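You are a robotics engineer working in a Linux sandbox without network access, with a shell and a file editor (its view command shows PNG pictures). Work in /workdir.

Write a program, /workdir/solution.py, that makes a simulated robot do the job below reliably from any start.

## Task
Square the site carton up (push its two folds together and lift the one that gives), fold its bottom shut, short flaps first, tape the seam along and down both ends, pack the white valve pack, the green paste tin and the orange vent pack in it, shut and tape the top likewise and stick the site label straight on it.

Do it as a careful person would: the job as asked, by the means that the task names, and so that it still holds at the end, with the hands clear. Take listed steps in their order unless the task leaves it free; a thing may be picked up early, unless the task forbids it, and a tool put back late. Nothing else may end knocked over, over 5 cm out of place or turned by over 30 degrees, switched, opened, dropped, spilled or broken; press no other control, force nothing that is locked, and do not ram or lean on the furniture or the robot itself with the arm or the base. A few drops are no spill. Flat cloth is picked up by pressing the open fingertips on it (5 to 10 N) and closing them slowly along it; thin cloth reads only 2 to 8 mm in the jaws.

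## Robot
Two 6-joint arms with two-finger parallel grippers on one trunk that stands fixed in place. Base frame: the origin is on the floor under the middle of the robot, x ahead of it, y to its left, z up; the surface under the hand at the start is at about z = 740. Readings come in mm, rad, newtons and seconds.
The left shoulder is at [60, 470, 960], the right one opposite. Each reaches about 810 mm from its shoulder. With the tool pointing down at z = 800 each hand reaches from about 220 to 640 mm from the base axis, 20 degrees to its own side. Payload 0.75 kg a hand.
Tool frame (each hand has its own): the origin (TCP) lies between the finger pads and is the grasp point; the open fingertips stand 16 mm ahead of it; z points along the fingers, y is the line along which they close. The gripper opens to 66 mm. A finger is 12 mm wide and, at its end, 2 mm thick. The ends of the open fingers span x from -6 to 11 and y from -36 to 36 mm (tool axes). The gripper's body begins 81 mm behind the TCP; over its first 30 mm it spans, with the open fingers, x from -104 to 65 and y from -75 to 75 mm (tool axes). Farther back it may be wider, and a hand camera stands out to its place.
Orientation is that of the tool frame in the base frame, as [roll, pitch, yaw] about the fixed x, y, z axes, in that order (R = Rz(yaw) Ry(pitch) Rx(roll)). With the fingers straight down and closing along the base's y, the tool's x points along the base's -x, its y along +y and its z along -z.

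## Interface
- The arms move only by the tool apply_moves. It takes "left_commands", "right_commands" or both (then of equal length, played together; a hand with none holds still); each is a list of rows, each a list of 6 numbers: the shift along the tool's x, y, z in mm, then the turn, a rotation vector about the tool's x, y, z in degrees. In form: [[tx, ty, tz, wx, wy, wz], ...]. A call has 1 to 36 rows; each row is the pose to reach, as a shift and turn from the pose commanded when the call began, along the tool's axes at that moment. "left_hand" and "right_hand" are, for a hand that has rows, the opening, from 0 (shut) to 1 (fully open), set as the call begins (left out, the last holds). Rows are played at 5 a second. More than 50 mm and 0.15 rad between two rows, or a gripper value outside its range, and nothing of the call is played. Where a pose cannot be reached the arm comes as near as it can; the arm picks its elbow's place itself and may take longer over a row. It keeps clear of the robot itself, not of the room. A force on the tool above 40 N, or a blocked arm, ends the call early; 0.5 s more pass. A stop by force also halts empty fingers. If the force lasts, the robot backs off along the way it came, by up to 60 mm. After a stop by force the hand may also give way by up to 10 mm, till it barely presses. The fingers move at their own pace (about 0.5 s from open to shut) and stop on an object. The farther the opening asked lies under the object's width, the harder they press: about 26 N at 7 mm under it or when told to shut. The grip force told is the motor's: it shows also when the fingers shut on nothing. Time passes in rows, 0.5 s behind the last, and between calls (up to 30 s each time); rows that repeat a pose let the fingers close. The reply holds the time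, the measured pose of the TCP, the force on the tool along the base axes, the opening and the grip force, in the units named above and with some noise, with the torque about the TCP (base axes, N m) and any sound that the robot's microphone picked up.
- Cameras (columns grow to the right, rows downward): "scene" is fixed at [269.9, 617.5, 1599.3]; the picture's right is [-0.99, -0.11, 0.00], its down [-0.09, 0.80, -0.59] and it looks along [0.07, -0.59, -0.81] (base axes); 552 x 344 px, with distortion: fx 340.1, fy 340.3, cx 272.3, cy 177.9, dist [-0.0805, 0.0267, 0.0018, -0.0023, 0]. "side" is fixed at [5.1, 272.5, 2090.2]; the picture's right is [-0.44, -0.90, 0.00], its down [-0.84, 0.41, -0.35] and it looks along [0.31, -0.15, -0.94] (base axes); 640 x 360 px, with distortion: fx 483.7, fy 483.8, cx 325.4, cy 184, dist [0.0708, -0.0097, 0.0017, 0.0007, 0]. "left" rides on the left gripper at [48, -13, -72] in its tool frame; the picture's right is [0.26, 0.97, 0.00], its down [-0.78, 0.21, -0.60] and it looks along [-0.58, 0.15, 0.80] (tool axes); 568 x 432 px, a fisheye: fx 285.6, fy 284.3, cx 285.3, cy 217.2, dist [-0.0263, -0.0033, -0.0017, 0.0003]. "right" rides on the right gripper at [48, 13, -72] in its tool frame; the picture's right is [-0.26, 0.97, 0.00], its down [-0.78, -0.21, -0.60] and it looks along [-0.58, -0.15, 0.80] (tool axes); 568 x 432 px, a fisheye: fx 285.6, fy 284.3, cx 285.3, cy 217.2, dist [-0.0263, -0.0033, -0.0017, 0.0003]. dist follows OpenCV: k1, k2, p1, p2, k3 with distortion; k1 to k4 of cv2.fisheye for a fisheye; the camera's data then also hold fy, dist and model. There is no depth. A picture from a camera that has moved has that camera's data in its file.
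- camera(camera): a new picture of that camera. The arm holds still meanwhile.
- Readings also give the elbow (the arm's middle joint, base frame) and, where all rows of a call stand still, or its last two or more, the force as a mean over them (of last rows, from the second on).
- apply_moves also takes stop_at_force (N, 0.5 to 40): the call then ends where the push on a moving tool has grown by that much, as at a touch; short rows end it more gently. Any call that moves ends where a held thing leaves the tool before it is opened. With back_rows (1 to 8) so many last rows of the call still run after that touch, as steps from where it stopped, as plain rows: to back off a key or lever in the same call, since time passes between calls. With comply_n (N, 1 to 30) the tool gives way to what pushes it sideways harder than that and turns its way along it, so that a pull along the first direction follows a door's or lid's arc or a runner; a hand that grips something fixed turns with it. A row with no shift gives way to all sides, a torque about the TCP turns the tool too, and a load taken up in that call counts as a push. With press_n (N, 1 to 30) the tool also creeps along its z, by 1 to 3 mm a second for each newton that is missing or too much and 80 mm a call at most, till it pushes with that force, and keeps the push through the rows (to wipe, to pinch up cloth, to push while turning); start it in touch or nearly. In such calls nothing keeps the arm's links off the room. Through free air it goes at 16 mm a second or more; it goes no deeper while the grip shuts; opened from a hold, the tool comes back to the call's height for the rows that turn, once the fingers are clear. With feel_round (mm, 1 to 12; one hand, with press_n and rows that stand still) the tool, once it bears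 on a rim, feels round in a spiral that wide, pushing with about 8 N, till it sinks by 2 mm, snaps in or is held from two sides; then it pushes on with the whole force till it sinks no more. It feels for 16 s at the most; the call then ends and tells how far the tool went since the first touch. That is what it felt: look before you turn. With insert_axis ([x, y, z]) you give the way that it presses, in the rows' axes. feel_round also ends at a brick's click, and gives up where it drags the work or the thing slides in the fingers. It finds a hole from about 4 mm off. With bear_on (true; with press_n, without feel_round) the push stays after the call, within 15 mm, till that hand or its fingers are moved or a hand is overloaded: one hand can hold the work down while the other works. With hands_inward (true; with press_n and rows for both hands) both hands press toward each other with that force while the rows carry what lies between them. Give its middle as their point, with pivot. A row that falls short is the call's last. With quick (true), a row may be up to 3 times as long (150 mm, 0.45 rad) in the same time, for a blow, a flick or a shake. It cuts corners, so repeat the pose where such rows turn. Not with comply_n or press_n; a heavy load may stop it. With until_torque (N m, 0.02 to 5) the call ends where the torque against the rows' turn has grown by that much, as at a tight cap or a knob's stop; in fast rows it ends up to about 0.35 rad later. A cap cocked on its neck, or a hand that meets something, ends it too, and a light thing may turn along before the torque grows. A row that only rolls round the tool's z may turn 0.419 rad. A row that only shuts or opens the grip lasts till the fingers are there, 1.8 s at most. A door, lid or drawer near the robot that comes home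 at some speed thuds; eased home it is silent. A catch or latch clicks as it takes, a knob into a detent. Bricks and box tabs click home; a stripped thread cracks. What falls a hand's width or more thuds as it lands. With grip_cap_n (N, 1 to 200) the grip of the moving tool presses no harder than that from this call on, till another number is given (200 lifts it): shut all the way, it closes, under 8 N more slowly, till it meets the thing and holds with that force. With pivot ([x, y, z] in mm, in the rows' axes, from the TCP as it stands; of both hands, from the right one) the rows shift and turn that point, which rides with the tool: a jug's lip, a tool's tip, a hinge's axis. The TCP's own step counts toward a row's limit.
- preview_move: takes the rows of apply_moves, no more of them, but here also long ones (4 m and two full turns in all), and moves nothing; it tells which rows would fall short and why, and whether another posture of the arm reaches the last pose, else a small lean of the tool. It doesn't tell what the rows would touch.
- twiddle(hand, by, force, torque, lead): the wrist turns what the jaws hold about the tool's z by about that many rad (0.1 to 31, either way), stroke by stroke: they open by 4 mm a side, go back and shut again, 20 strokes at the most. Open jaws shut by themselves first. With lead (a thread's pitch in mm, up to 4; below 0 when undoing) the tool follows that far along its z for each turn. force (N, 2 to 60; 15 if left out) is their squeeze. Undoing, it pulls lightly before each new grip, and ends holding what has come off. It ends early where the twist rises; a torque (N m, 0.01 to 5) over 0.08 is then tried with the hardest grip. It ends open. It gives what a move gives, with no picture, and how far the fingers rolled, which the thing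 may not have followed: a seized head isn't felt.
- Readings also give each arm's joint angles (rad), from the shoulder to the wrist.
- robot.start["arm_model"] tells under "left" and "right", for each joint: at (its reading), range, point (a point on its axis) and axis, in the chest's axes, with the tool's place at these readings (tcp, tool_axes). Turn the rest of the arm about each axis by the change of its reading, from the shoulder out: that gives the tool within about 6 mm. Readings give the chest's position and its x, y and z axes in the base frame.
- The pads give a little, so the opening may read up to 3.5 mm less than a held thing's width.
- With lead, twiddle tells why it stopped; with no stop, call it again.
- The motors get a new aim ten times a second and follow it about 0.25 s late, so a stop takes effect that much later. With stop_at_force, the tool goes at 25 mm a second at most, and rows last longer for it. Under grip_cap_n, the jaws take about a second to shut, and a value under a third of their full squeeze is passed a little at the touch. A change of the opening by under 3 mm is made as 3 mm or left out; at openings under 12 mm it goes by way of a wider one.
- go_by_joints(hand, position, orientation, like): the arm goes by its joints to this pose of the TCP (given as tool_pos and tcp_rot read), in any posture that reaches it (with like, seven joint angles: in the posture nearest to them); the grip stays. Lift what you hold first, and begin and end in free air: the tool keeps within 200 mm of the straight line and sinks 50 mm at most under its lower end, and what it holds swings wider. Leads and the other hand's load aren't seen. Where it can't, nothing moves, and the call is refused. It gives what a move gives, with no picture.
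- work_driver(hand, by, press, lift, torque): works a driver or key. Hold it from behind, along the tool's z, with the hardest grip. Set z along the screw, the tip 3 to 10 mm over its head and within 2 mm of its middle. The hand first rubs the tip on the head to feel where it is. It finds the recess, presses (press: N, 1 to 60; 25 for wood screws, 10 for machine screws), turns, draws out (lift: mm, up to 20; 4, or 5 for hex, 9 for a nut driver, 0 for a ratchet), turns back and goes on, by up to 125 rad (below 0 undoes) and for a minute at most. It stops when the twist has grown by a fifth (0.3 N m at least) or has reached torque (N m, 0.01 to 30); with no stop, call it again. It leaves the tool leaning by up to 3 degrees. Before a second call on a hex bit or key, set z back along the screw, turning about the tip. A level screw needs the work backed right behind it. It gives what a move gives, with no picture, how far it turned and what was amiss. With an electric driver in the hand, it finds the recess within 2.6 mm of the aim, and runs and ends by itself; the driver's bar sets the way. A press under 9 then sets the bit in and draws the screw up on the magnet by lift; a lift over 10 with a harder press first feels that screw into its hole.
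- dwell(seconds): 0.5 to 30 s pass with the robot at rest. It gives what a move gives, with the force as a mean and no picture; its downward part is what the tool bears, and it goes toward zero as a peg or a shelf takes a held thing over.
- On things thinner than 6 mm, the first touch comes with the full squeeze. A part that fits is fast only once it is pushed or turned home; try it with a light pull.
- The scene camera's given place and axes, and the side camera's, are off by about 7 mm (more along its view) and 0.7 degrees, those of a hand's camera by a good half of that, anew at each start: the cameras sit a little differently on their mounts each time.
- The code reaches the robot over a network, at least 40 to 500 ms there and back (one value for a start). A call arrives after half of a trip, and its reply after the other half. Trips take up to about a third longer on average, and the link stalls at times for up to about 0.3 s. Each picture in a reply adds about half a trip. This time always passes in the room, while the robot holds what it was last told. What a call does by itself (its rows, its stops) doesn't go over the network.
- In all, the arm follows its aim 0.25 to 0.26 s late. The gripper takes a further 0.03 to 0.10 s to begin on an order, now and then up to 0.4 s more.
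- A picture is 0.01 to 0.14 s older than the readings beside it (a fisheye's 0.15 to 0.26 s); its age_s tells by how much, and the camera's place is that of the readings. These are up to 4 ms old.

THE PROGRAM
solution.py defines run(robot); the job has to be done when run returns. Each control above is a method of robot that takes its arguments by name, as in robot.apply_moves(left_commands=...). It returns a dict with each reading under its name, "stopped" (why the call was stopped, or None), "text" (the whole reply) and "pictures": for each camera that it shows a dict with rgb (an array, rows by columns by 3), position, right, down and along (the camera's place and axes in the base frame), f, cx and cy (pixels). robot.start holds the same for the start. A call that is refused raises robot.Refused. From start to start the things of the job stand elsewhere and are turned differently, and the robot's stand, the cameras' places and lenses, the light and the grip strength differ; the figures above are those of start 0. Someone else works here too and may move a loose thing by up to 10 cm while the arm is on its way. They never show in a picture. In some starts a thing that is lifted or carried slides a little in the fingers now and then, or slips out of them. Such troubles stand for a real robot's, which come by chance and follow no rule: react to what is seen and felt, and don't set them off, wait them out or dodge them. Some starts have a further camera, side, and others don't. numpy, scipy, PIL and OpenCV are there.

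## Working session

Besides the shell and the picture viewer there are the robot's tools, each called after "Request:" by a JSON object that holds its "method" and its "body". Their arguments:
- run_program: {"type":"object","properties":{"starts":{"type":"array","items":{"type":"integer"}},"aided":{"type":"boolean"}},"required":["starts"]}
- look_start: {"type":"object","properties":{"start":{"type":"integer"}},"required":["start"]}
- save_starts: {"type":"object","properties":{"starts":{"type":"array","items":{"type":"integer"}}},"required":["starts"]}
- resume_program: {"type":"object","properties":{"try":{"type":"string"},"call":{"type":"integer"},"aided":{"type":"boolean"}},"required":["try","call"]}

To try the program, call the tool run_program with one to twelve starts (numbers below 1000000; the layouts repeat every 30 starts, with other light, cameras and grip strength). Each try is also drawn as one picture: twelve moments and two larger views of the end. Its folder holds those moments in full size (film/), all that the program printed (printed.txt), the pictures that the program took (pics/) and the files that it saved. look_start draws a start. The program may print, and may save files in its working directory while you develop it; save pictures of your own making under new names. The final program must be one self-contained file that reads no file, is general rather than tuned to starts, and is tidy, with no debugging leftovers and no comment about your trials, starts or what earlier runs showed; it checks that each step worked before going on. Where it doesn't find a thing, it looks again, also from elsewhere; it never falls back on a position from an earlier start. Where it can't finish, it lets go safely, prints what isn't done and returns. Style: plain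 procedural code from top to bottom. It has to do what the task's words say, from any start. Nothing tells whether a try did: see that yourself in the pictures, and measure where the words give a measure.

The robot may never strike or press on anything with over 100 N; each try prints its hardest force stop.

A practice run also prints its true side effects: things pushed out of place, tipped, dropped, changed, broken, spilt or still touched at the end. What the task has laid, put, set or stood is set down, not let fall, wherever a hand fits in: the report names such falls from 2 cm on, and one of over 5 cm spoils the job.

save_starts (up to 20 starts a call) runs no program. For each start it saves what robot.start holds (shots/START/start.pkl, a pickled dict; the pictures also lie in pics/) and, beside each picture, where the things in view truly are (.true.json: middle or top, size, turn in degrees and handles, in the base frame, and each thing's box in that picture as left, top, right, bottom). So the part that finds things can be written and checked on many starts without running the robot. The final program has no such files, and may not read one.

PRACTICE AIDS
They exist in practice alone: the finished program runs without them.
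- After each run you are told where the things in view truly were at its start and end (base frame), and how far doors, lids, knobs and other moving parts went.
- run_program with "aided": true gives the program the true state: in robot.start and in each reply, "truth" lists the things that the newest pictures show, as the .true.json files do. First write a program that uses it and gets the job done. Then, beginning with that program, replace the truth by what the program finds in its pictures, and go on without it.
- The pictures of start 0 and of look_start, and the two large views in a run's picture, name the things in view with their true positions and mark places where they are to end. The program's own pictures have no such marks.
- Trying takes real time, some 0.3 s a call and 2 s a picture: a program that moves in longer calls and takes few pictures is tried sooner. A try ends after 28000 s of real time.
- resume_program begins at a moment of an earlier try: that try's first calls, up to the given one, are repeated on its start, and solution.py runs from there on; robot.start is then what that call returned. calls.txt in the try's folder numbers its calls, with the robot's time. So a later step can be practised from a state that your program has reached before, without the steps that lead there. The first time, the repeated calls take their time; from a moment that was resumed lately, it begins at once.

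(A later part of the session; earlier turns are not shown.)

```bash
cd /workdir && cat src/a_core.py
```

```text
import re
from itertools import product

import numpy as np
import cv2
from scipy.optimize import least_squares
from scipy.spatial.transform import Rotation

X, Y, Z = np.eye(3)
BENCH = 740.0
L, R = "left", "right"
SIDE = {L: -1, R: 1}
TIP = np.array([3.0, 0, 16])  # the middle between the fingertips, in the tool frame
S = {}  # what the program knows: readings, calibration, the things on the bench


class Trouble(Exception):
    """A step did not work and cannot be made good."""


# ---------------------------------------------------------------- geometry

def unit(v):
    v = np.asarray(v, float)
    return v / np.linalg.norm(v)


def pose(p, rotation=None):
    T = np.eye(4)
    T[:3, 3] = p
    if rotation is not None:
        T[:3, :3] = rotation
    return T


def inv(T):
    return pose(-T[:3, :3].T @ T[:3, 3], T[:3, :3].T)


def at(T, points):
    return np.asarray(points, float) @ T[:3, :3].T + T[:3, 3]


def turn(degrees):
    return Rotation.from_rotvec(np.radians(np.asarray(degrees, float))).as_matrix()


def angles(rotation):
    return np.degrees(Rotation.from_matrix(rotation).as_rotvec())


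def rot_z(a):
    c, s = np.cos(a), np.sin(a)
    return np.array([[c, -s, 0], [s, c, 0], [0, 0, 1.0]])


def rot_y(a):
    c, s = np.cos(a), np.sin(a)
    return np.array([[c, 0, s], [0, 1.0, 0], [-s, 0, c]])


def rot_x(a):
    c, s = np.cos(a), np.sin(a)
    return np.array([[1.0, 0, 0], [0, c, -s], [0, s, c]])


def sind(a):
    return np.sin(np.radians(a))


def cosd(a):
    return np.cos(np.radians(a))


def wrap(a, period=360.0):
    return (a + period / 2) % period - period / 2


def placed(x, y, yaw, z=BENCH):
    return pose([x, y, z], rot_z(np.radians(yaw)))


def yaw_of(T):
    return np.degrees(np.arctan2(T[1, 0], T[0, 0]))


def axes(z, x=None, y=None):
    """The orientation that points along z, with its x (or y) as near to the given one as can be."""
    z = unit(z)
    if x is None:
        x = np.cross(y, z)
    x = unit(x - z * np.dot(x, z))
    return np.column_stack([x, np.cross(z, x), z])


def spun(degrees):
    return pose(np.zeros(3), turn(degrees))


def shifted(T, d):
    return pose(T[:3, 3] + d, T[:3, :3])


def turned(T, point, degrees):
    return pose(point, turn(degrees)) @ shifted(T, -np.asarray(point, float))


def tip_at(point, rotation):
    """The tool pose that has the fingertips at a point."""
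    return pose(np.asarray(point, float) - rotation @ TIP, rotation)


def gap(A, B):
    """Shift (mm) and turn (degrees) from pose A to pose B, in base axes."""
    return np.r_[B[:3, 3] - A[:3, 3], angles(B[:3, :3] @ A[:3, :3].T)]


def between(A, B, t):
    d = gap(A, B) * t
    return pose(A[:3, 3] + d[:3], turn(d[3:]) @ A[:3, :3])


# ---------------------------------------------------------------- the arms

LOW = np.array([-3.054, -1.815, 0.035, -3.054, 0.0, -3.054])
HIGH = np.array([3.054, 1.2217, 3.1067, 3.054, 2.199, 3.054])
SOFTNESS = np.radians([0.8, 0.165, 0.13, 0.8, 0.48, 0.9])  # per N m
FRICTION = np.radians([0.13, 0.66, 0.42, 0.16, 0.2, 0.17])
PARKED = np.radians([-12.0, -14.0, 98.0, 0.0, 92.0, 0.0])
SHOULDER = {hand: pose([60, -470 * s, 960]) for hand, s in SIDE.items()}


def links(hand, q):
    """Frames of the upper arm, the forearm, the wrist and the tool."""
    s = SIDE[hand]
    upper = S["shoulder"][hand] @ pose(np.zeros(3), rot_z(s * q[0]) @ rot_y(q[1]))
    fore = upper @ pose([60, 0, 300], rot_y(q[2]))
    wrist = fore @ pose([0, 0, 300], rot_z(s * q[3]) @ rot_y(q[4]))
    return upper, fore, wrist, wrist @ pose([0, 0, 200], rot_z(s * q[5]))


def forward(hand, q):
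    return links(hand, q)[3]


def inverse(hand, T):
    """Joint angles for a tool pose, with the wrist bent forward; None where the arm is too short."""
    s, T = SIDE[hand], inv(S["shoulder"][hand]) @ T
    w = T[:3, 3] - 200 * T[:3, 2]
    out, upper = np.hypot(w[0], w[1]), np.hypot(60, 300)
    c = (w @ w - upper ** 2 - 300 ** 2) / (600 * upper)
    if abs(c) > 1:
        return None
    bend, crank = np.arccos(c), np.arctan2(60, 300)
    waist = np.arctan2(w[1], w[0])
    shoulder = np.arctan2(out, w[2]) - np.arctan2(300 * np.sin(bend), upper + 300 * np.cos(bend)) - crank
    M = (rot_z(waist) @ rot_y(shoulder + bend + crank)).T @ T[:3, :3]
    return np.array([s * waist, shoulder, bend + crank, s * np.arctan2(M[1, 2], M[0, 2]),
                     np.arccos(np.clip(M[2, 2], -1, 1)), s * np.arctan2(M[2, 1], -M[2, 0])])


def to_motors(hand, q):
    """The tool pose that the robot itself reckons for some joint readings."""
    return SHOULDER[hand] @ inv(S["shoulder"][hand]) @ forward(hand, q)


def from_motors(hand, T):
    return inverse(hand, S["shoulder"][hand] @ inv(SHOULDER[hand]) @ T)


def leeway(q):
    """Degrees left to the nearest joint limit, the stretched elbow or the stretched wrist."""
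    if q is None:
        return -90.0
    return np.degrees(min((q - LOW).min(), (HIGH - q).min(), (q[2] - 0.4) / 2))


def sag(hand, q, push=np.zeros(3)):
    """How far the joints give under the arm's weight, its load and a push (N) that it exerts."""
    s = SIDE[hand]
    upper, fore, wrist, tool = links(hand, q)
    axis = np.array([s * Z, upper[:3, 1], fore[:3, 1], s * fore[:3, 2], wrist[:3, 1], s * wrist[:3, 2]])
    lever = np.zeros((6, 3))
    lever[:2] += 5.9 * upper[:3, 2] + upper[:3, 0]
    lever[:3] += 3.3 * fore[:3, 2]
    lever += 0.65 * wrist[:3, 2] - 0.1 * tool[:3, 0]
    weight, centre = S["load"][hand]
    origin = np.array([upper[:3, 3]] * 2 + [fore[:3, 3]] + [wrist[:3, 3]] * 3)
    lever += weight * (at(tool, centre) - origin) / 1000
    torque = np.cross(lever, -Z) - np.cross(at(tool, S["point"][hand]) - origin, push) / 1000
    return SOFTNESS * (torque * axis).sum(1)


def strength(hand, T, way):
    """The hardest push (N) one way at a pose, before the arm takes itself for blocked."""
    q = inverse(hand, T)
    return 0.0 if q is None else 0.112 / np.abs(sag(hand, q, way) - sag(hand, q)).max()


def read_pose(reply, hand):
    return pose(reply[hand + "_tool_pos"], Rotation.from_euler("xyz", reply[hand + "_tcp_rot"]).as_matrix())


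def joints(hand):
    """The true joint angles, from the last reading."""
    return S["read"][hand] + S["offset"][hand]


def tool(hand):
    return forward(hand, joints(hand))


def opening(hand):
    return S["reply"][hand + "_grip_width"]


def force(hand):
    return np.array(S["reply"][hand + "_force"], float)


def take_readings(reply):
    S["reply"] = {k: v for k, v in reply.items() if k != "pictures"}
    for hand in SIDE:
        told = np.array(reply[hand + "_joint angles"])[[0, 1, 3, 4, 5, 6]]
        fine = from_motors(hand, read_pose(reply, hand))
        S["read"][hand] = fine if fine is not None and np.abs(fine - told).max() < 0.02 else told


def trust_reading(hand):
    """In free air the reading shows where the motors are aimed."""
    q = S["read"][hand]
    S["command"][hand] = to_motors(hand, q - sag(hand, q) + FRICTION * S["drag"][hand])
    S["aim"][hand], S["push"][hand] = joints(hand), np.zeros(3)


def commands(hand, path, push):
    """Motor poses that bring the true tool along a path of joint angles, against sag and friction."""
    out, drag = [], S["drag"][hand]
    before = S["aim"][hand] - sag(hand, S["aim"][hand], S["push"][hand])
    for q, now in zip(path, np.linspace(S["push"][hand], push, len(path) + 1)[1:]):
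        strained = q - sag(hand, q, now)
        drag = np.clip(drag + (strained - before) / 0.002, -1, 1)
        before = strained
        out.append((to_motors(hand, strained - S["offset"][hand] + FRICTION * drag), drag, q, now))
    return out


def play(paths, grip=None, push=None, **options):
    """Play joint paths of equal length, a row a point.

    The hands named in push bear on something, with a force that changes steadily to the one given."""
    push = push or {}
    paths = {**{hand: [S["aim"][hand]] * len(next(iter(paths.values()))) for hand in push}, **paths}
    steps = {hand: commands(hand, path, push.get(hand, np.zeros(3))) for hand, path in paths.items()}
    first = {hand: S["command"][hand] for hand in paths}
    rows = {hand: [] for hand in paths}
    for k in range(len(next(iter(steps.values())))):
        hops = [gap(first[hand], steps[hand][k][0]) for hand in paths]
        parts = int(max(max(np.linalg.norm(d[:3]) / 48, np.linalg.norm(d[3:]) / 8.3) for d in hops)) + 1
        for hand in paths:
            T, *rest = steps[hand][k]
            rows[hand] += [(between(first[hand], T, (i + 1) / parts), *rest) for i in range(parts)]
            first[hand] = T
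    total = len(rows[hand])
    size = -(-total // -(-total // 36))
    for k in range(0, total, size):
        call = dict(options)
        for hand in paths:
            moves = [inv(S["command"][hand]) @ T for T, *_ in rows[hand][k:k + size]]
            call[hand + "_commands"] = [np.r_[M[:3, 3], angles(M[:3, :3])].round(3).tolist() for M in moves]
            if grip and hand in grip and k == 0:
                call[hand + "_hand"] = float(np.clip(grip[hand] / 66, 0, 1))
        reply = S["robot"].apply_moves(**call)
        take_readings(reply)
        stopped = reply["stopped"] or ""
        for hand in paths:
            S["command"][hand], S["drag"][hand], S["aim"][hand], S["push"][hand] = rows[hand][k:k + size][-1]
            if stopped or hand not in push:
                trust_reading(hand)
        if "now the measured" in stopped:
            S["command"] = {hand: read_pose(reply, hand) for hand in SIDE}
        if "held thing left" in stopped and all(S["held"][hand] is None for hand in SIDE if f"{hand} hand" in stopped):
            done = min(k + int(re.search(r"row (\d+)", stopped)[1]), total) - 1
            rest = {hand: [q for _, _, q, _ in rows[hand][done:]] if hand in paths
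                    else [S["aim"][hand]] * (total - done) for hand in SIDE}
            play(rest, push={**{h: S["push"][h] for h in SIDE if h not in paths}, **push}, **options)
            return
        if stopped:
            S["push"] = {hand: np.zeros(3) for hand in SIDE}
            raise Trouble(stopped)


def paced(paths, speed):
    """Resample joint paths of equal length to rows at a tool speed (mm/s), easing in and out."""
    cost = 0
    for hand, path in paths.items():
        tools = [forward(hand, q) for q in path]
        hops = np.array([gap(a, b) for a, b in zip(tools, tools[1:])])
        cost = np.maximum(cost, np.maximum.reduce([
            np.linalg.norm(hops[:, :3], axis=1), 5.0 * np.linalg.norm(hops[:, 3:], axis=1),
            170 * np.abs(np.diff(path, axis=0)).max(1)]))
    way = np.r_[0, np.cumsum(cost + 1e-6)]
    count = int(way[-1] / (speed / 5)) + 1
    pace = np.minimum(1.0, 0.4 * np.minimum(np.arange(1, count + 3), np.arange(count + 2, 0, -1)))
    if way[-1] < 8:
        pace = np.ones(1)
    marks = np.cumsum(pace) / pace.sum() * way[-1]
    return {hand: np.column_stack([np.interp(marks, way, column) for column in np.array(path).T])
            for hand, path in paths.items()}


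def reached(hand, T):
    """Joint angles for a pose. If it is just out of reach, the tool leans a little about the point it works with."""
    q, point = inverse(hand, T), at(T, S["point"][hand])
    for lean in (1, 2, 3, 4.5, 6, 8, 10):
        if leeway(q) < 0:
            leaning = [turned(T, point, lean * unit(axis)) for axis in product((-1, 0, 1), repeat=3) if any(axis)]
            q = max((inverse(hand, W) for W in leaning), key=leeway)
    if leeway(q) < 0:
        raise Trouble(f"the {hand} arm cannot reach along its way")
    return q


def solved(hand, poses):
    return np.array([reached(hand, T) for T in poses])


def follow(ways, speed=150, **options):
    """Lead the tools through lists of poses of equal length, in straight lines."""
    paths = {}
    for hand, way in ways.items():
        way = [forward(hand, S["aim"][hand])] + list(way)
        parts = max(1, 12 // (len(way) - 1))
        paths[hand] = solved(hand, way[:1] + [between(a, b, (i + 1) / parts)
                                              for a, b in zip(way, way[1:]) for i in range(parts)])
    play(paced(paths, speed), **options)


def swing(goals, speed=200, **options):
    """Go to joint angles on a straight line of the joints; slowly from a stretched arm, which a quick start strains."""
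    if any(S["aim"][hand][2] < 0.9 for hand in goals):
        speed = min(speed, 80)
    play(paced({hand: np.linspace(S["aim"][hand], q, 16) for hand, q in goals.items()}, speed), **options)


def settle(hand, T, within=1.5):
    """Take out what the soft joints have left over at a pose in free air."""
    for _ in range(3):
        short = gap(tool(hand), T)[:3]
        if np.linalg.norm(short) < within:
            return
        trust_reading(hand)
        play({hand: [reached(hand, T)]})
        if gap(tool(hand), T)[:3] @ unit(short) > 8:
            raise Trouble(f"something is in the {hand} hand's way")


def bear(push, rows=4):
    """Change the force with which the hands push where they stand."""
    play({hand: [S["aim"][hand]] * rows for hand in push}, push=push)


def set_grip(hand, width, rows=3, **options):
    """Work the fingers while the arm stands still."""
    reply = S["robot"].apply_moves(**{hand + "_commands": [[0.0] * 6] * rows,
                                      hand + "_hand": float(np.clip(width / 66, 0, 1))}, **options)
    take_readings(reply)
    return opening(hand)


def carry(hand, balls=None, weight=0.0, centre=TIP, point=TIP):
    """Note what a hand holds, in its tool frame: its shape, its weight (N) and centre, and the point it pushes with."""
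    S["held"][hand], S["load"][hand], S["point"][hand] = balls, (weight, centre), point


def begin(robot):
    S.update(robot=robot, shoulder=dict(SHOULDER), mishaps=0, doubts=[], parts=dict(THINGS), fallen=set(), packed=set())
    S.update({name: {} for name in ("read", "command", "aim", "push", "offset", "drag", "held", "load", "point",
                                    "mount", "told_mount", "white", "at", "room")})
    take_readings(robot.start)
    for hand in SIDE:
        S["offset"][hand] = S["drag"][hand] = np.zeros(6)
        carry(hand)
        S["mount"][hand] = S["told_mount"][hand] = (
            inv(read_pose(robot.start, hand)) @ told_place(robot.start["pictures"][hand]))
        trust_reading(hand)


# ---------------------------------------------------------------- the cameras

def told_place(picture):
    u, _, v = np.linalg.svd(np.column_stack([picture["right"], picture["down"], picture["along"]]))
    return pose(picture["position"], u @ v)


def place_of(view):
    """Where the hand camera of a picture truly was."""
    hand = view["name"]
    return forward(hand, view["read"] + S["offset"][hand]) @ S["mount"][hand]


def look(hand):
    """A new picture of a hand's camera, with its true place."""
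    take_readings(S["robot"].dwell(seconds=0.5))
    view = dict(S["robot"].camera(camera=hand)["pictures"][hand], name=hand)
    q = from_motors(hand, told_place(view) @ inv(S["told_mount"][hand]))
    view["read"] = q if q is not None and np.abs(q - S["read"][hand]).max() < 0.03 else S["read"][hand]
    view["place"] = place_of(view)
    view["arms"] = np.vstack([arm_balls(arm, joints(arm), laden=False) for arm in SIDE])
    return view


def project(view, points):
    """Pixels of points in the base frame."""
    points = np.asarray(points, float)
    x, y, z = at(inv(view["place"]), points.reshape(-1, 3)).T
    k = view["dist"]
    if view["model"] == "fisheye":
        r = np.hypot(x, y) + 1e-9
        t = np.arctan2(r, z)
        t2 = np.minimum(t * t, 2.5)
        g = t * (1 + t2 * (k[0] + t2 * (k[1] + t2 * (k[2] + t2 * k[3])))) / r
        u, v = x * g, y * g
    else:
        x, y = x / np.maximum(z, 1.0), y / np.maximum(z, 1.0)
        r2 = np.minimum(x * x + y * y, 1.5)
        g = 1 + r2 * (k[0] + r2 * (k[1] + r2 * k[4]))
        u = x * g + 2 * k[2] * x * y + k[3] * (r2 + 2 * x * x)
        v = y * g + 2 * k[3] * x * y + k[2] * (r2 + 2 * y * y)
    pixels = np.stack([u * view["f"] + view["cx"], v * view["fy"] + view["cy"]], -1)
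    return pixels.reshape(points.shape[:-1] + (2,))


def in_picture(view, pixels, rim=4):
    rows, columns = view["rgb"].shape[:2]
    u, v = pixels[..., 0], pixels[..., 1]
    inside = (u > rim) & (v > rim) & (u < columns - 1 - rim) & (v < rows - 1 - rim)
    if view["model"] == "fisheye":
        inside &= np.hypot(u - view["cx"], v - view["cy"]) < 0.98 * view["f"] - rim
    return inside


def grid(corner, right, down, columns, rows):
    return (np.asarray(corner, float) + np.arange(columns)[None, :, None] * np.asarray(right, float)
            + np.arange(rows)[:, None, None] * np.asarray(down, float))


def sampled(view, points, image=None):
    """What a picture shows at an array (rows, columns, 3) of points, and which of them are in it."""
    pixels = project(view, points).astype(np.float32)
    image = view["rgb"] if image is None else image
    return cv2.remap(image, pixels[..., 0], pixels[..., 1], cv2.INTER_LINEAR), in_picture(view, pixels)


# ---------------------------------------------------------------- calibration

SURVEY = np.radians([[-26, 10, 110, 61, 65, 99], [53, 7, 100, 4, 60, 83], [34, 29, 74, 34, 82, 42],
                     [47, 46, 59, -35, 83, -120], [66, 25, 86, -48, 99, -111], [36, -32, 154, -66, 50, -48],
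                     [-57, -23, 141, 54, 66, 8]])


def bench_marks(view):
    """Marks in the grain of the bench: their places on it, their looks and their rays in the camera."""
    eye = view["place"][:3, 3]
    points = grid([230, eye[1] - 450, BENCH], X, Y, 620, 900)
    flat, inside = sampled(view, points)
    inside &= np.linalg.norm(points - eye, axis=2) < 1.9 * (eye[2] - BENCH)
    grey = cv2.GaussianBlur(cv2.cvtColor(flat, cv2.COLOR_RGB2GRAY), (0, 0), 0.8)
    sift = cv2.SIFT_create(contrastThreshold=0.008, edgeThreshold=8)
    found = sift.detect(grey, cv2.erode(inside.astype(np.uint8), np.ones((9, 9))))
    found = sorted({k.pt: k for k in found}.values(), key=lambda k: -k.response)[:1500]
    if len(found) < 12:
        return None
    for k in found:
        k.angle = 0
    found, looks = sift.compute(grey, found)
    places = points[0, 0] + np.array([[*k.pt, 0] for k in found])
    return places, looks, at(inv(view["place"]), places)


def shared_marks(a, b, reach):
    """Rays to the marks that two pictures have in common."""
    unlike = (a[1] ** 2).sum(1)[:, None] + (b[1] ** 2).sum(1) - 2 * a[1] @ b[1].T
    unlike[np.hypot(a[0][:, :1] - b[0][:, 0], a[0][:, 1:2] - b[0][:, 1]) > reach] = 1e9
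    partner, best = unlike.argmin(1), np.partition(unlike, 1, axis=1)
    i = np.flatnonzero((best[:, 0] < 0.7 * best[:, 1]) & (best[:, 0] < 260 ** 2)
                       & (unlike.argmin(0)[partner] == np.arange(len(partner))))
    if len(i) < 12:
        return None
    _, fits = cv2.findHomography(a[0][i, :2], b[0][partner[i], :2], cv2.RANSAC, 1.5)
    if fits is None or fits.sum() < 12:
        return None
    i = i[fits.ravel() > 0]
    return a[2][i], b[2][partner[i]]


def calibrate(views):
    """Find the errors of joints, hand cameras and shoulders that make all pictures of the bench agree."""
    spread = np.tile([1, 0.7, 0.5, 2, 1.5, 2.5, 4, 4, 4, 0.35, 0.35, 0.35, 2, 2.5, 2, 0.3, 0.5, 0.01], 2)

    def adopt(errors):
        for hand, e in zip(SIDE, errors.reshape(2, -1)):
            S["offset"][hand] = np.radians(e[:6])
            S["mount"][hand] = shifted(spun(e[9:12]) @ S["told_mount"][hand], e[6:9])
            S["shoulder"][hand] = SHOULDER[hand] @ pose(e[12:15], turn(e[15:]))
        for view in views:
            view["place"] = place_of(view)

    def mismatch(errors):
        adopt(errors)
        places = np.array([view["place"] for view in views])
        hits, ranges = [], 0
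        for index, ray in ((first, rays_a), (second, rays_b)):
            way = np.einsum("nij,nj->ni", places[index, :3, :3], ray)
            way *= ((BENCH - places[index, 2, 3]) / way[:, 2])[:, None]
            hits.append(places[index, :2, 3] + way[:, :2])
            ranges = ranges + np.linalg.norm(way, axis=1)
        return (hits[0] - hits[1]) * (600 / ranges)[:, None]

    errors = np.zeros(36)
    for reach, scales in ((110, (30, 10, 4, 2, 1)), (6, (1, 0.7, 0.7))):
        marks = [bench_marks(view) for view in views]
        pairs = [(i, j, shared_marks(marks[i], marks[j], reach))
                 for i in range(len(views)) for j in range(i) if marks[i] and marks[j]]
        pairs = [p for p in pairs if p[2]]
        if sum(views[i]["name"] != views[j]["name"] for i, j, _ in pairs) < 2 or len(pairs) < len(views):
            return False
        first, second = (np.concatenate([[p[k]] * len(p[2][0]) for p in pairs]) for k in (0, 1))
        rays_a, rays_b = (np.vstack([p[2][k] for p in pairs]) for k in (0, 1))
        share = np.concatenate([[min(1.0, 30 / len(p[2][0]))] * len(p[2][0]) for p in pairs])
        for scale in scales:
            for _ in range(2):
                miss = mismatch(errors)
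                weight = np.repeat(share / (scale ** 2 + (miss ** 2).sum(1)), 2)
                slope = np.column_stack([(mismatch(errors + d) - miss).ravel() * 1e3 for d in np.eye(36) / 1e3])
                errors = errors - np.linalg.solve(slope.T @ (slope * weight[:, None]) + np.diag(spread ** -2.0),
                                                  slope.T @ (miss.ravel() * weight) + errors / spread ** 2)
        left_over = np.median(np.linalg.norm(mismatch(errors), axis=1))
    for hand in SIDE:
        S["aim"][hand] = joints(hand)
    return left_over < 1.5


def survey():
    """Look the bench over with both hand cameras and calibrate the arms on what they saw."""
    views = []
    swing({hand: PARKED for hand in SIDE})
    for extra in (0.0, 0.12):
        for hand in SIDE:
            for q in SURVEY:
                swing({hand: q - [extra, 0, extra / 2, 0, 0, 2 * extra]})
                views.append(look(hand))
            swing({hand: PARKED})
        if calibrate(views):
            return views
    raise Trouble("the arms could not be calibrated on the bench")
```

```bash
cd /workdir && cat src/b_room.py src/f_poses.py; cat tools/dryall.sh tools/stub.sh; ls runs | tail -30
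```

```text
# ---------------------------------------------------------------- keeping clear

def lattice(xs, ys, zs, radius):
    return np.array([[x, y, z, radius] for x in xs for y in ys for z in zs], float)


FINGER = np.vstack([lattice(np.array([-1, 0, 1]) * wide + (z + 64) / 24, [r, thick - r], [z], r)
                    for z, wide, thick, r in ((14, 4, 2, 1), (4, 6, 6, 2), (-8, 9, 10, 3), (-20, 11, 14, 4),
                                              (-34, 14, 21, 5), (-48, 18, 26, 6), (-64, 18, 26, 6))])
HAND = np.vstack([lattice([-11, 11], np.linspace(-64, 64, 9), [-86], 11),
                  lattice([30, 52], [-22, 0, 22], [-80], 14),
                  lattice([-46, -65, -84, -103], [-11, 11], [-107, -125], 11),
                  lattice([0], [0], np.linspace(-125, -205, 5), 38)])


def grip_balls(width):
    """The gripper as balls (x, y, z, radius) in the tool frame."""
    finger = FINGER + [0, width / 2, 0, 0]
    return np.vstack([finger, finger * [1, -1, 1, 1], HAND])


def moved(T, balls):
    return np.column_stack([at(T, balls[:, :3]), balls[:, 3]])


def arm_balls(hand, q, width=None, laden=True):
    upper, fore, _, T = links(hand, q)
    held = [moved(T, S["held"][hand])] if laden and S["held"][hand] is not None else []
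    return np.vstack([moved(T, grip_balls(opening(hand) if width is None else width)),
                      moved(fore, lattice([0], [0], np.linspace(0, 280, 8), 38)),
                      moved(upper, lattice([0], [0], [180, 240, 290], 45))] + held)


def block(T, size, centre=(0, 0, 0)):
    return inv(T @ pose(centre)), np.asarray(size, float) / 2


def room(skip=()):
    return [b for name, blocks in S["room"].items() if name not in skip for b in blocks]


def distances(balls, blocks):
    """For each of some blocks, the least distance to some balls."""
    back, half = np.array([b[0] for b in blocks]), np.array([b[1] for b in blocks])
    d = np.abs(balls[:, :3] @ back[:, :3, :3].transpose(0, 2, 1) + back[:, None, :3, 3]) - half[:, None]
    return (np.linalg.norm(np.maximum(d, 0), axis=2) + np.minimum(d.max(2), 0) - balls[:, 3]).min(1)


def distance(balls, blocks):
    return distances(balls, blocks).min() if blocks else 999.0


def apart(a, b):
    d2 = (a[:, :3] ** 2).sum(1)[:, None] + (b[:, :3] ** 2).sum(1) - 2 * a[:, :3] @ b[:, :3].T
    return (np.sqrt(np.maximum(d2, 0)) - a[:, 3:] - b[:, 3]).min()


def other(hand):
    return "left" if hand == "right" else "right"


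def ease(q):
    """Degrees to the nearest joint limit or stretched joint, where the wrist's counts as well."""
    return leeway(q) if q is None else min(leeway(q), np.degrees(q[4]) - 8)


def margin(hand, poses, skip=(), width=None, beside=None, extra=()):
    """How well an arm can take a run of poses: the least of its clearance (mm) and three times its ease.

    It is to keep clear of the room, of some extra blocks and of the balls beside it."""
    path = [inverse(hand, T) for T in poses]
    least = 3 * min(ease(q) for q in path)
    if least < 0:
        return least - 50
    if len(path) > 1 and np.abs(np.diff(path, axis=0)).max() > 1.7:
        return -50.0
    blocks = room(skip) + list(extra)
    for q in path:
        balls = arm_balls(hand, q, width)
        least = min(least, distance(balls, blocks), 999 if beside is None else apart(balls, beside))
    return least


def choose(rate, options, enough=20.0):
    """The first option that is rated well enough, or else the best one; with its rating."""
    best = (-9999.0, None)
    for option in options:
        best = max(best, (rate(*option), option), key=lambda b: b[0])
        if best[0] >= enough:
            break
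    return best


LEVERS = np.array([600, 600, 500, 250, 300, 150])  # mm by which the hand moves for each joint's turn by 1 rad


def route(hand, goal, keep=25.0):
    """Corners of a way in joint angles that keeps clear of the room and the other arm.

    Only toward its ends does it come closer, and only to what is close there."""
    start, blocks, partner = S["aim"][hand], room(), arm_balls(other(hand), S["aim"][other(hand)])

    def free(q):
        balls = arm_balls(hand, q)
        return np.r_[distances(balls, blocks), apart(balls, partner) - 10]

    ends = [(q, free(q) - 2) for q in (start, goal)]

    def passable(a, b):
        count = int(np.abs(b - a) @ LEVERS / 25) + 2
        way = np.linspace(a, b, count)
        for q in way[np.argsort(np.arange(count) * 0.618 % 1)]:
            allowed = np.minimum(*(there + 40 * np.abs(q - end).max() for end, there in ends))
            if (free(q) < np.minimum(keep, allowed)).any():
                return False
        return True

    if passable(start, goal):
        return [start, goal]
    chance = np.random.default_rng(S["mishaps"])
    middles = start + np.outer(chance.uniform(0.2, 0.8, 500), goal - start)
    for middle, detour in zip(middles, np.linspace(30, 330, 500)):
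        q = middle + detour * unit(chance.normal(0, 1, 6)) / LEVERS
        if ease(q) > 2 and free(q).min() > keep and passable(start, q) and passable(q, goal):
            return [start, q, goal]
    trees = [[[start]], [[goal]]]
    for k in range(900):
        mine, theirs = trees[k % 2], trees[1 - k % 2]
        way = mine[chance.integers(len(mine))]
        lift = np.array([0, -0.5, -0.2, 0, 0, 0]) * chance.random()
        q = way[-1] + (theirs[0][0] - way[-1]) * chance.random() * 0.5 + lift + chance.normal(0, 0.08 + k / 2500, 6)
        if ease(q) < 2 or not passable(way[-1], q):
            continue
        mine.append(way + [q])
        for rest in sorted(theirs, key=lambda w: np.abs(w[-1] - q).sum())[:2]:
            if passable(q, rest[-1]):
                corners = mine[-1] + rest[::-1] if k % 2 == 0 else rest + mine[-1][::-1]
                short = [0]
                while short[-1] < len(corners) - 1:
                    i = short[-1]
                    short.append(next(j for j in range(len(corners) - 1, i, -1)
                                      if j == i + 1 or passable(corners[i], corners[j])))
                return [corners[i] for i in short]
    if keep > 10:
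        return route(hand, goal, keep / 2)
    raise Trouble(f"no clear way was found for the {hand} arm")


def make_way(hand, poses):
    """Park the other arm, if it is idle and would be in the way at some poses."""
    idle = other(hand)
    if opening(idle) > 60 and not S["push"][idle].any():
        beside = arm_balls(idle, S["aim"][idle])
        if min(apart(arm_balls(hand, q), beside) for q in solved(hand, poses)) < 45:
            travel(idle, PARKED)


def travel(hand, goal, speed=200, then=(), width=None):
    """Take an arm through free air to joint angles, or to a tool pose from which it then goes on through others.

    The fingers close to a given width on the way, but open to it only at the end."""
    if goal.shape == (4, 4):
        make_way(hand, [goal, *then])
        goal = reached(hand, goal)
    wider = width is not None and width > opening(hand) + 3
    for q in route(hand, goal)[1:]:
        swing({hand: q}, speed, grip=None if width is None or wider else {hand: width})
    if wider:
        set_grip(hand, width)


def backed(T, by):
    return T @ pose([0, 0, -by])


def withdraw(hand, back=0.0, rise=0.0, speed=70):
    """Draw a hand back along its fingers and then lift it, as far as its joints allow."""
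    T = tool(hand)
    way = [backed(T, d) for d in np.arange(5, back + 1, 5)]
    way += [shifted(backed(T, back), d * Z) for d in np.arange(5, rise + 1, 5)]
    way = [W for W in way if leeway(inverse(hand, W)) > 1]
    if way:
        follow({hand: way}, speed)


def furnish(edge):
    """The fixed things: the bench from its front edge on, and the robot's own stand."""
    S["room"]["bench"] = [block(pose([edge + 400, 0, BENCH - 100]), [800, 2400, 200])]
    S["room"]["stand"] = [block(pose([-10, 0, 735]), [400, 1300, 200])]


# ---------------------------------------------------------------- the hands' poses at the carton

def at_fold(point, tilt, lean, sense, y):
    """Fingers that point toward +x by a tilt and toward -y by a lean.

    The lower corner of the tip's edge at y leads, and lies at the point."""
    rotation = turn(-np.sign(tilt) * lean / 2 * Z) @ turn(-lean * X) @ axes([sind(tilt), 0, -cosd(tilt)], x=-sense * Y)
    corners = [rotation @ [x, y * np.sign(rotation[0, 1] * tilt), 16] for x in (-3, 9)]
    return pose(point - min(corners, key=lambda corner: corner[2]), rotation)


def stop_finger(B, tilt, lean, sense, back=0.0, rise=0.0):
    """The shut left fingers on the bench, against the carton's left fold."""
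    return B @ at_fold([-110 - back, 0, 2.8 * cosd(lean) + rise], tilt, lean, sense, 2.5)


def fold_line(angle):
    return np.array([110 + 150 * cosd(angle), 0, BOARD + 150 * sind(angle)])


def fold_push(B, angle, back=0.0, rise=0.0):
    """The right fingers, 24 mm apart, with the lower tip on the line of the right fold."""
    return B @ at_fold(fold_line(angle) + [back, 0, rise], -min(25 + angle / 3, 45), 0, 1, -12)


def fold_fork(B, angle, back=0.0):
    """The right fingers, 24 mm apart, astride the raised right fold."""
    tilt = min(50, 90 - angle / 2)
    depth = 24 * sind(tilt) - BOARD
    under = (BOARD - depth * cosd(angle)) / sind(max(angle, 90 - tilt))
    point = fold_line(angle) + [under + back * cosd(angle / 2), 0, back * sind(angle / 2) - depth]
    return B @ at_fold(point, -tilt, 0, 1, -12)


def deep_pinch(box, side, along, lean, sense, short=0.0, pitch=0.0):
    """The fingers astride an upper flap and down to the wall under it, or short of that by some mm."""
    rotation = turn(pitch * X) @ axes([-sense * sind(lean), 0, -cosd(lean)], y=sense * Y)
    tip = [along + short * sense * sind(lean), 0, FLAP - 87 + 0.4 * abs(lean - 10) + short]
    return hinge(box, side) @ tip_at(tip, rotation)


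def finger_on(box, side, angle, tilt, width, reach=52.0):
    """The right hand with its outer fingertip on the outside of a flap, and its body leaning inward by a tilt."""
    lean, sense, along = {NEAR: (-13, -1, -30), FAR: (13, 1, 30), FRONT: (0, 1, 10)}[side]
    rotation = turn(-tilt * X) @ axes([sind(lean), 0, -cosd(lean)], y=sense * Y)
    point = turn(-angle * X) @ [along, -BOARD / 2, reach]
    return hinge(box, side) @ tip_at(point + rotation[:, 1] * sense * width / 2, rotation)


def end_pinch(box, angle, slope, sense):
    """The left hand on the near end of the back flap."""
    return flap(box, BACK, angle) @ tip_at([78, 0, 55], axes([-cosd(slope), 0, -sind(slope)], y=sense * Y))


def wedge(box, height):
    """The open right fingers between the tips of the short flaps."""
    return box["K"] @ tip_at([0, 5, 47 + height], axes([0, sind(2), -cosd(2)], x=-Y))


def on_top(K, x, y, heading, tilt, camera_up, height=0.0):
    """Fingertips side by side on the shut carton's top; the tool points along a heading, tilted from upright."""
    way = np.array([cosd(heading), sind(heading), 0])
    return K @ tip_at([x, y, HEIGHT / 2 + 5 * sind(tilt) + height],
                      axes(way * sind(tilt) - Z * cosd(tilt), x=camera_up * way))


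def gun_grip(slant):
    """The tool in the gun's frame, on its handle and slanted toward its nose."""
    return pose([-58, -18, 23], axes([sind(slant), 0, -cosd(slant)], x=X))


GUN_GRIP = gun_grip(45)
ROLLER = np.array([141.0, -50, 29])
GUN_BALLS = np.vstack([lattice(np.linspace(-142, -30, 7), [-18], [29], 12), lattice([141], [-50], [15, 29, 43], 12.5),
                       lattice([100, 120], [-30], [13, 29, 45], 12),
                       [[34 + 40 * cosd(a), 8 + 40 * sind(a), z, 15] for a in range(0, 360, 30) for z in (19, 39)]])


def gun_on(K, x, z, pitch):
    """The gun's frame with its roller's axle at x and z in the plane of the seam, nose down by a pitch."""
    rotation = turn(pitch * Y) @ turn(90 * X)
    return K @ pose(np.array([x, 0, z]) - rotation @ ROLLER, rotation)


def on_edge(K, end, tilt, sense, skew, width=66.0):
    """Open fingers astride an upright edge, the far front one (end 1) or the near back one (-1)."""
    inward = end * np.array([-cosd(45 + skew), sind(45 + skew), 0])
    middle = end * np.array([LENGTH - width * sind(45 + skew), width * cosd(45 + skew) - WIDTH, 0]) / 2
    return K @ tip_at(middle - 20 * Z - inward * (5 + 4 * abs(sind(tilt))),
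                      axes(inward * cosd(tilt) - Z * sind(tilt), y=sense * np.cross(Z, inward)))


def label_grip(skew):
    """The left tool in the label's frame, pinching its near end."""
    return tip_at([-42, 0, 0], axes([cosd(22), 0, -sind(22)], y=-Z) @ turn(skew * Y))


def size_of(name):
    return S["parts"][name][0][0]


def good_grip(name, heading, lean, slide=0.0, roll=0.0, depth=15.0):
    """The tool in a good's frame, with the fingertips some way down its sides."""
    rotation = turn(roll * X) @ axes([sind(lean), 0, -cosd(lean)], x=-X)
    return spun(heading * Z) @ tip_at([lean / 4 + slide, 0, size_of(name)[2] - depth], rotation)


def packing_grip(name, heading=0):
    return good_grip(name, heading, 27, {"valve pack": 17, "paste tin": -3, "vent pack": 3}[name], 0, 13)


def headings(name):
    return range(0, 360, 15) if is_round(name) else (0, 180)


def stowing(K, name, middle=0.0):
    """The packing hand's ways into the carton and out again: it enters in the middle and leans toward an end."""
    end, grip = {"valve pack": -1, "paste tin": 1, "vent pack": 0}[name], packing_grip(name)

    def hand(x, y, rise, tilt):
        foot = [x + (99 + size_of(name)[2] / 2) * sind(tilt), y - grip[0, 3],
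                8 - HEIGHT / 2 + rise + size_of(name)[1] / 2 * abs(sind(tilt))]
        return K @ pose(foot, turn(-tilt * Y) @ turn(90 * Z)) @ grip

    inward = [hand(middle, 18, 185, 0), hand(middle, 20, 110, 0), hand(middle, 30, 48, 0),
              hand(25 * end, 31, 26, 19 * end), hand(25 * end, 31, 3, 19 * end)]
    return inward, [hand(25 * end, 31, 35, 19 * end), hand(middle, 30, 60, 0), hand(middle, 30, 185, 0)]


def laying(K, x, height, skew):
    """The left hand with the label's near end at x over the carton's top."""
    return K @ pose([x + 42, 32, HEIGHT / 2 + height]) @ label_grip(skew)
cd /workdir; (timeout 570 python tools/dry.py $(seq 0 2 28) > /tmp/d1.txt 2>&1 &  timeout 570 python tools/dry.py $(seq 1 2 29) > /tmp/d2.txt 2>&1; wait); cat /tmp/d1.txt /tmp/d2.txt | sed -E 's/ [0-9]+:[0-9]+\/[0-4]\b//g' | cut -c1-300
#!/bin/bash
printf "import sys; sys.path.insert(0,'/workdir')\nfrom dev import *\ndef run(robot): go(robot,$1)\n" > /workdir/solution.py; cat /workdir/solution.py | tail -1
111_start91
112_start120
112_start121
112_start122
112_start123
112_start124
112_start125
112_start126
112_start127
112_start128
112_start137
112_start147
112_start149
113_start129
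113_start130
113_start131
113_start132
113_start133
113_start134
113_start135
113_start136
113_start138
113_start139
113_start140
113_start141
115_start117
115_start130
116_start130
117_start130
pack048.py
```

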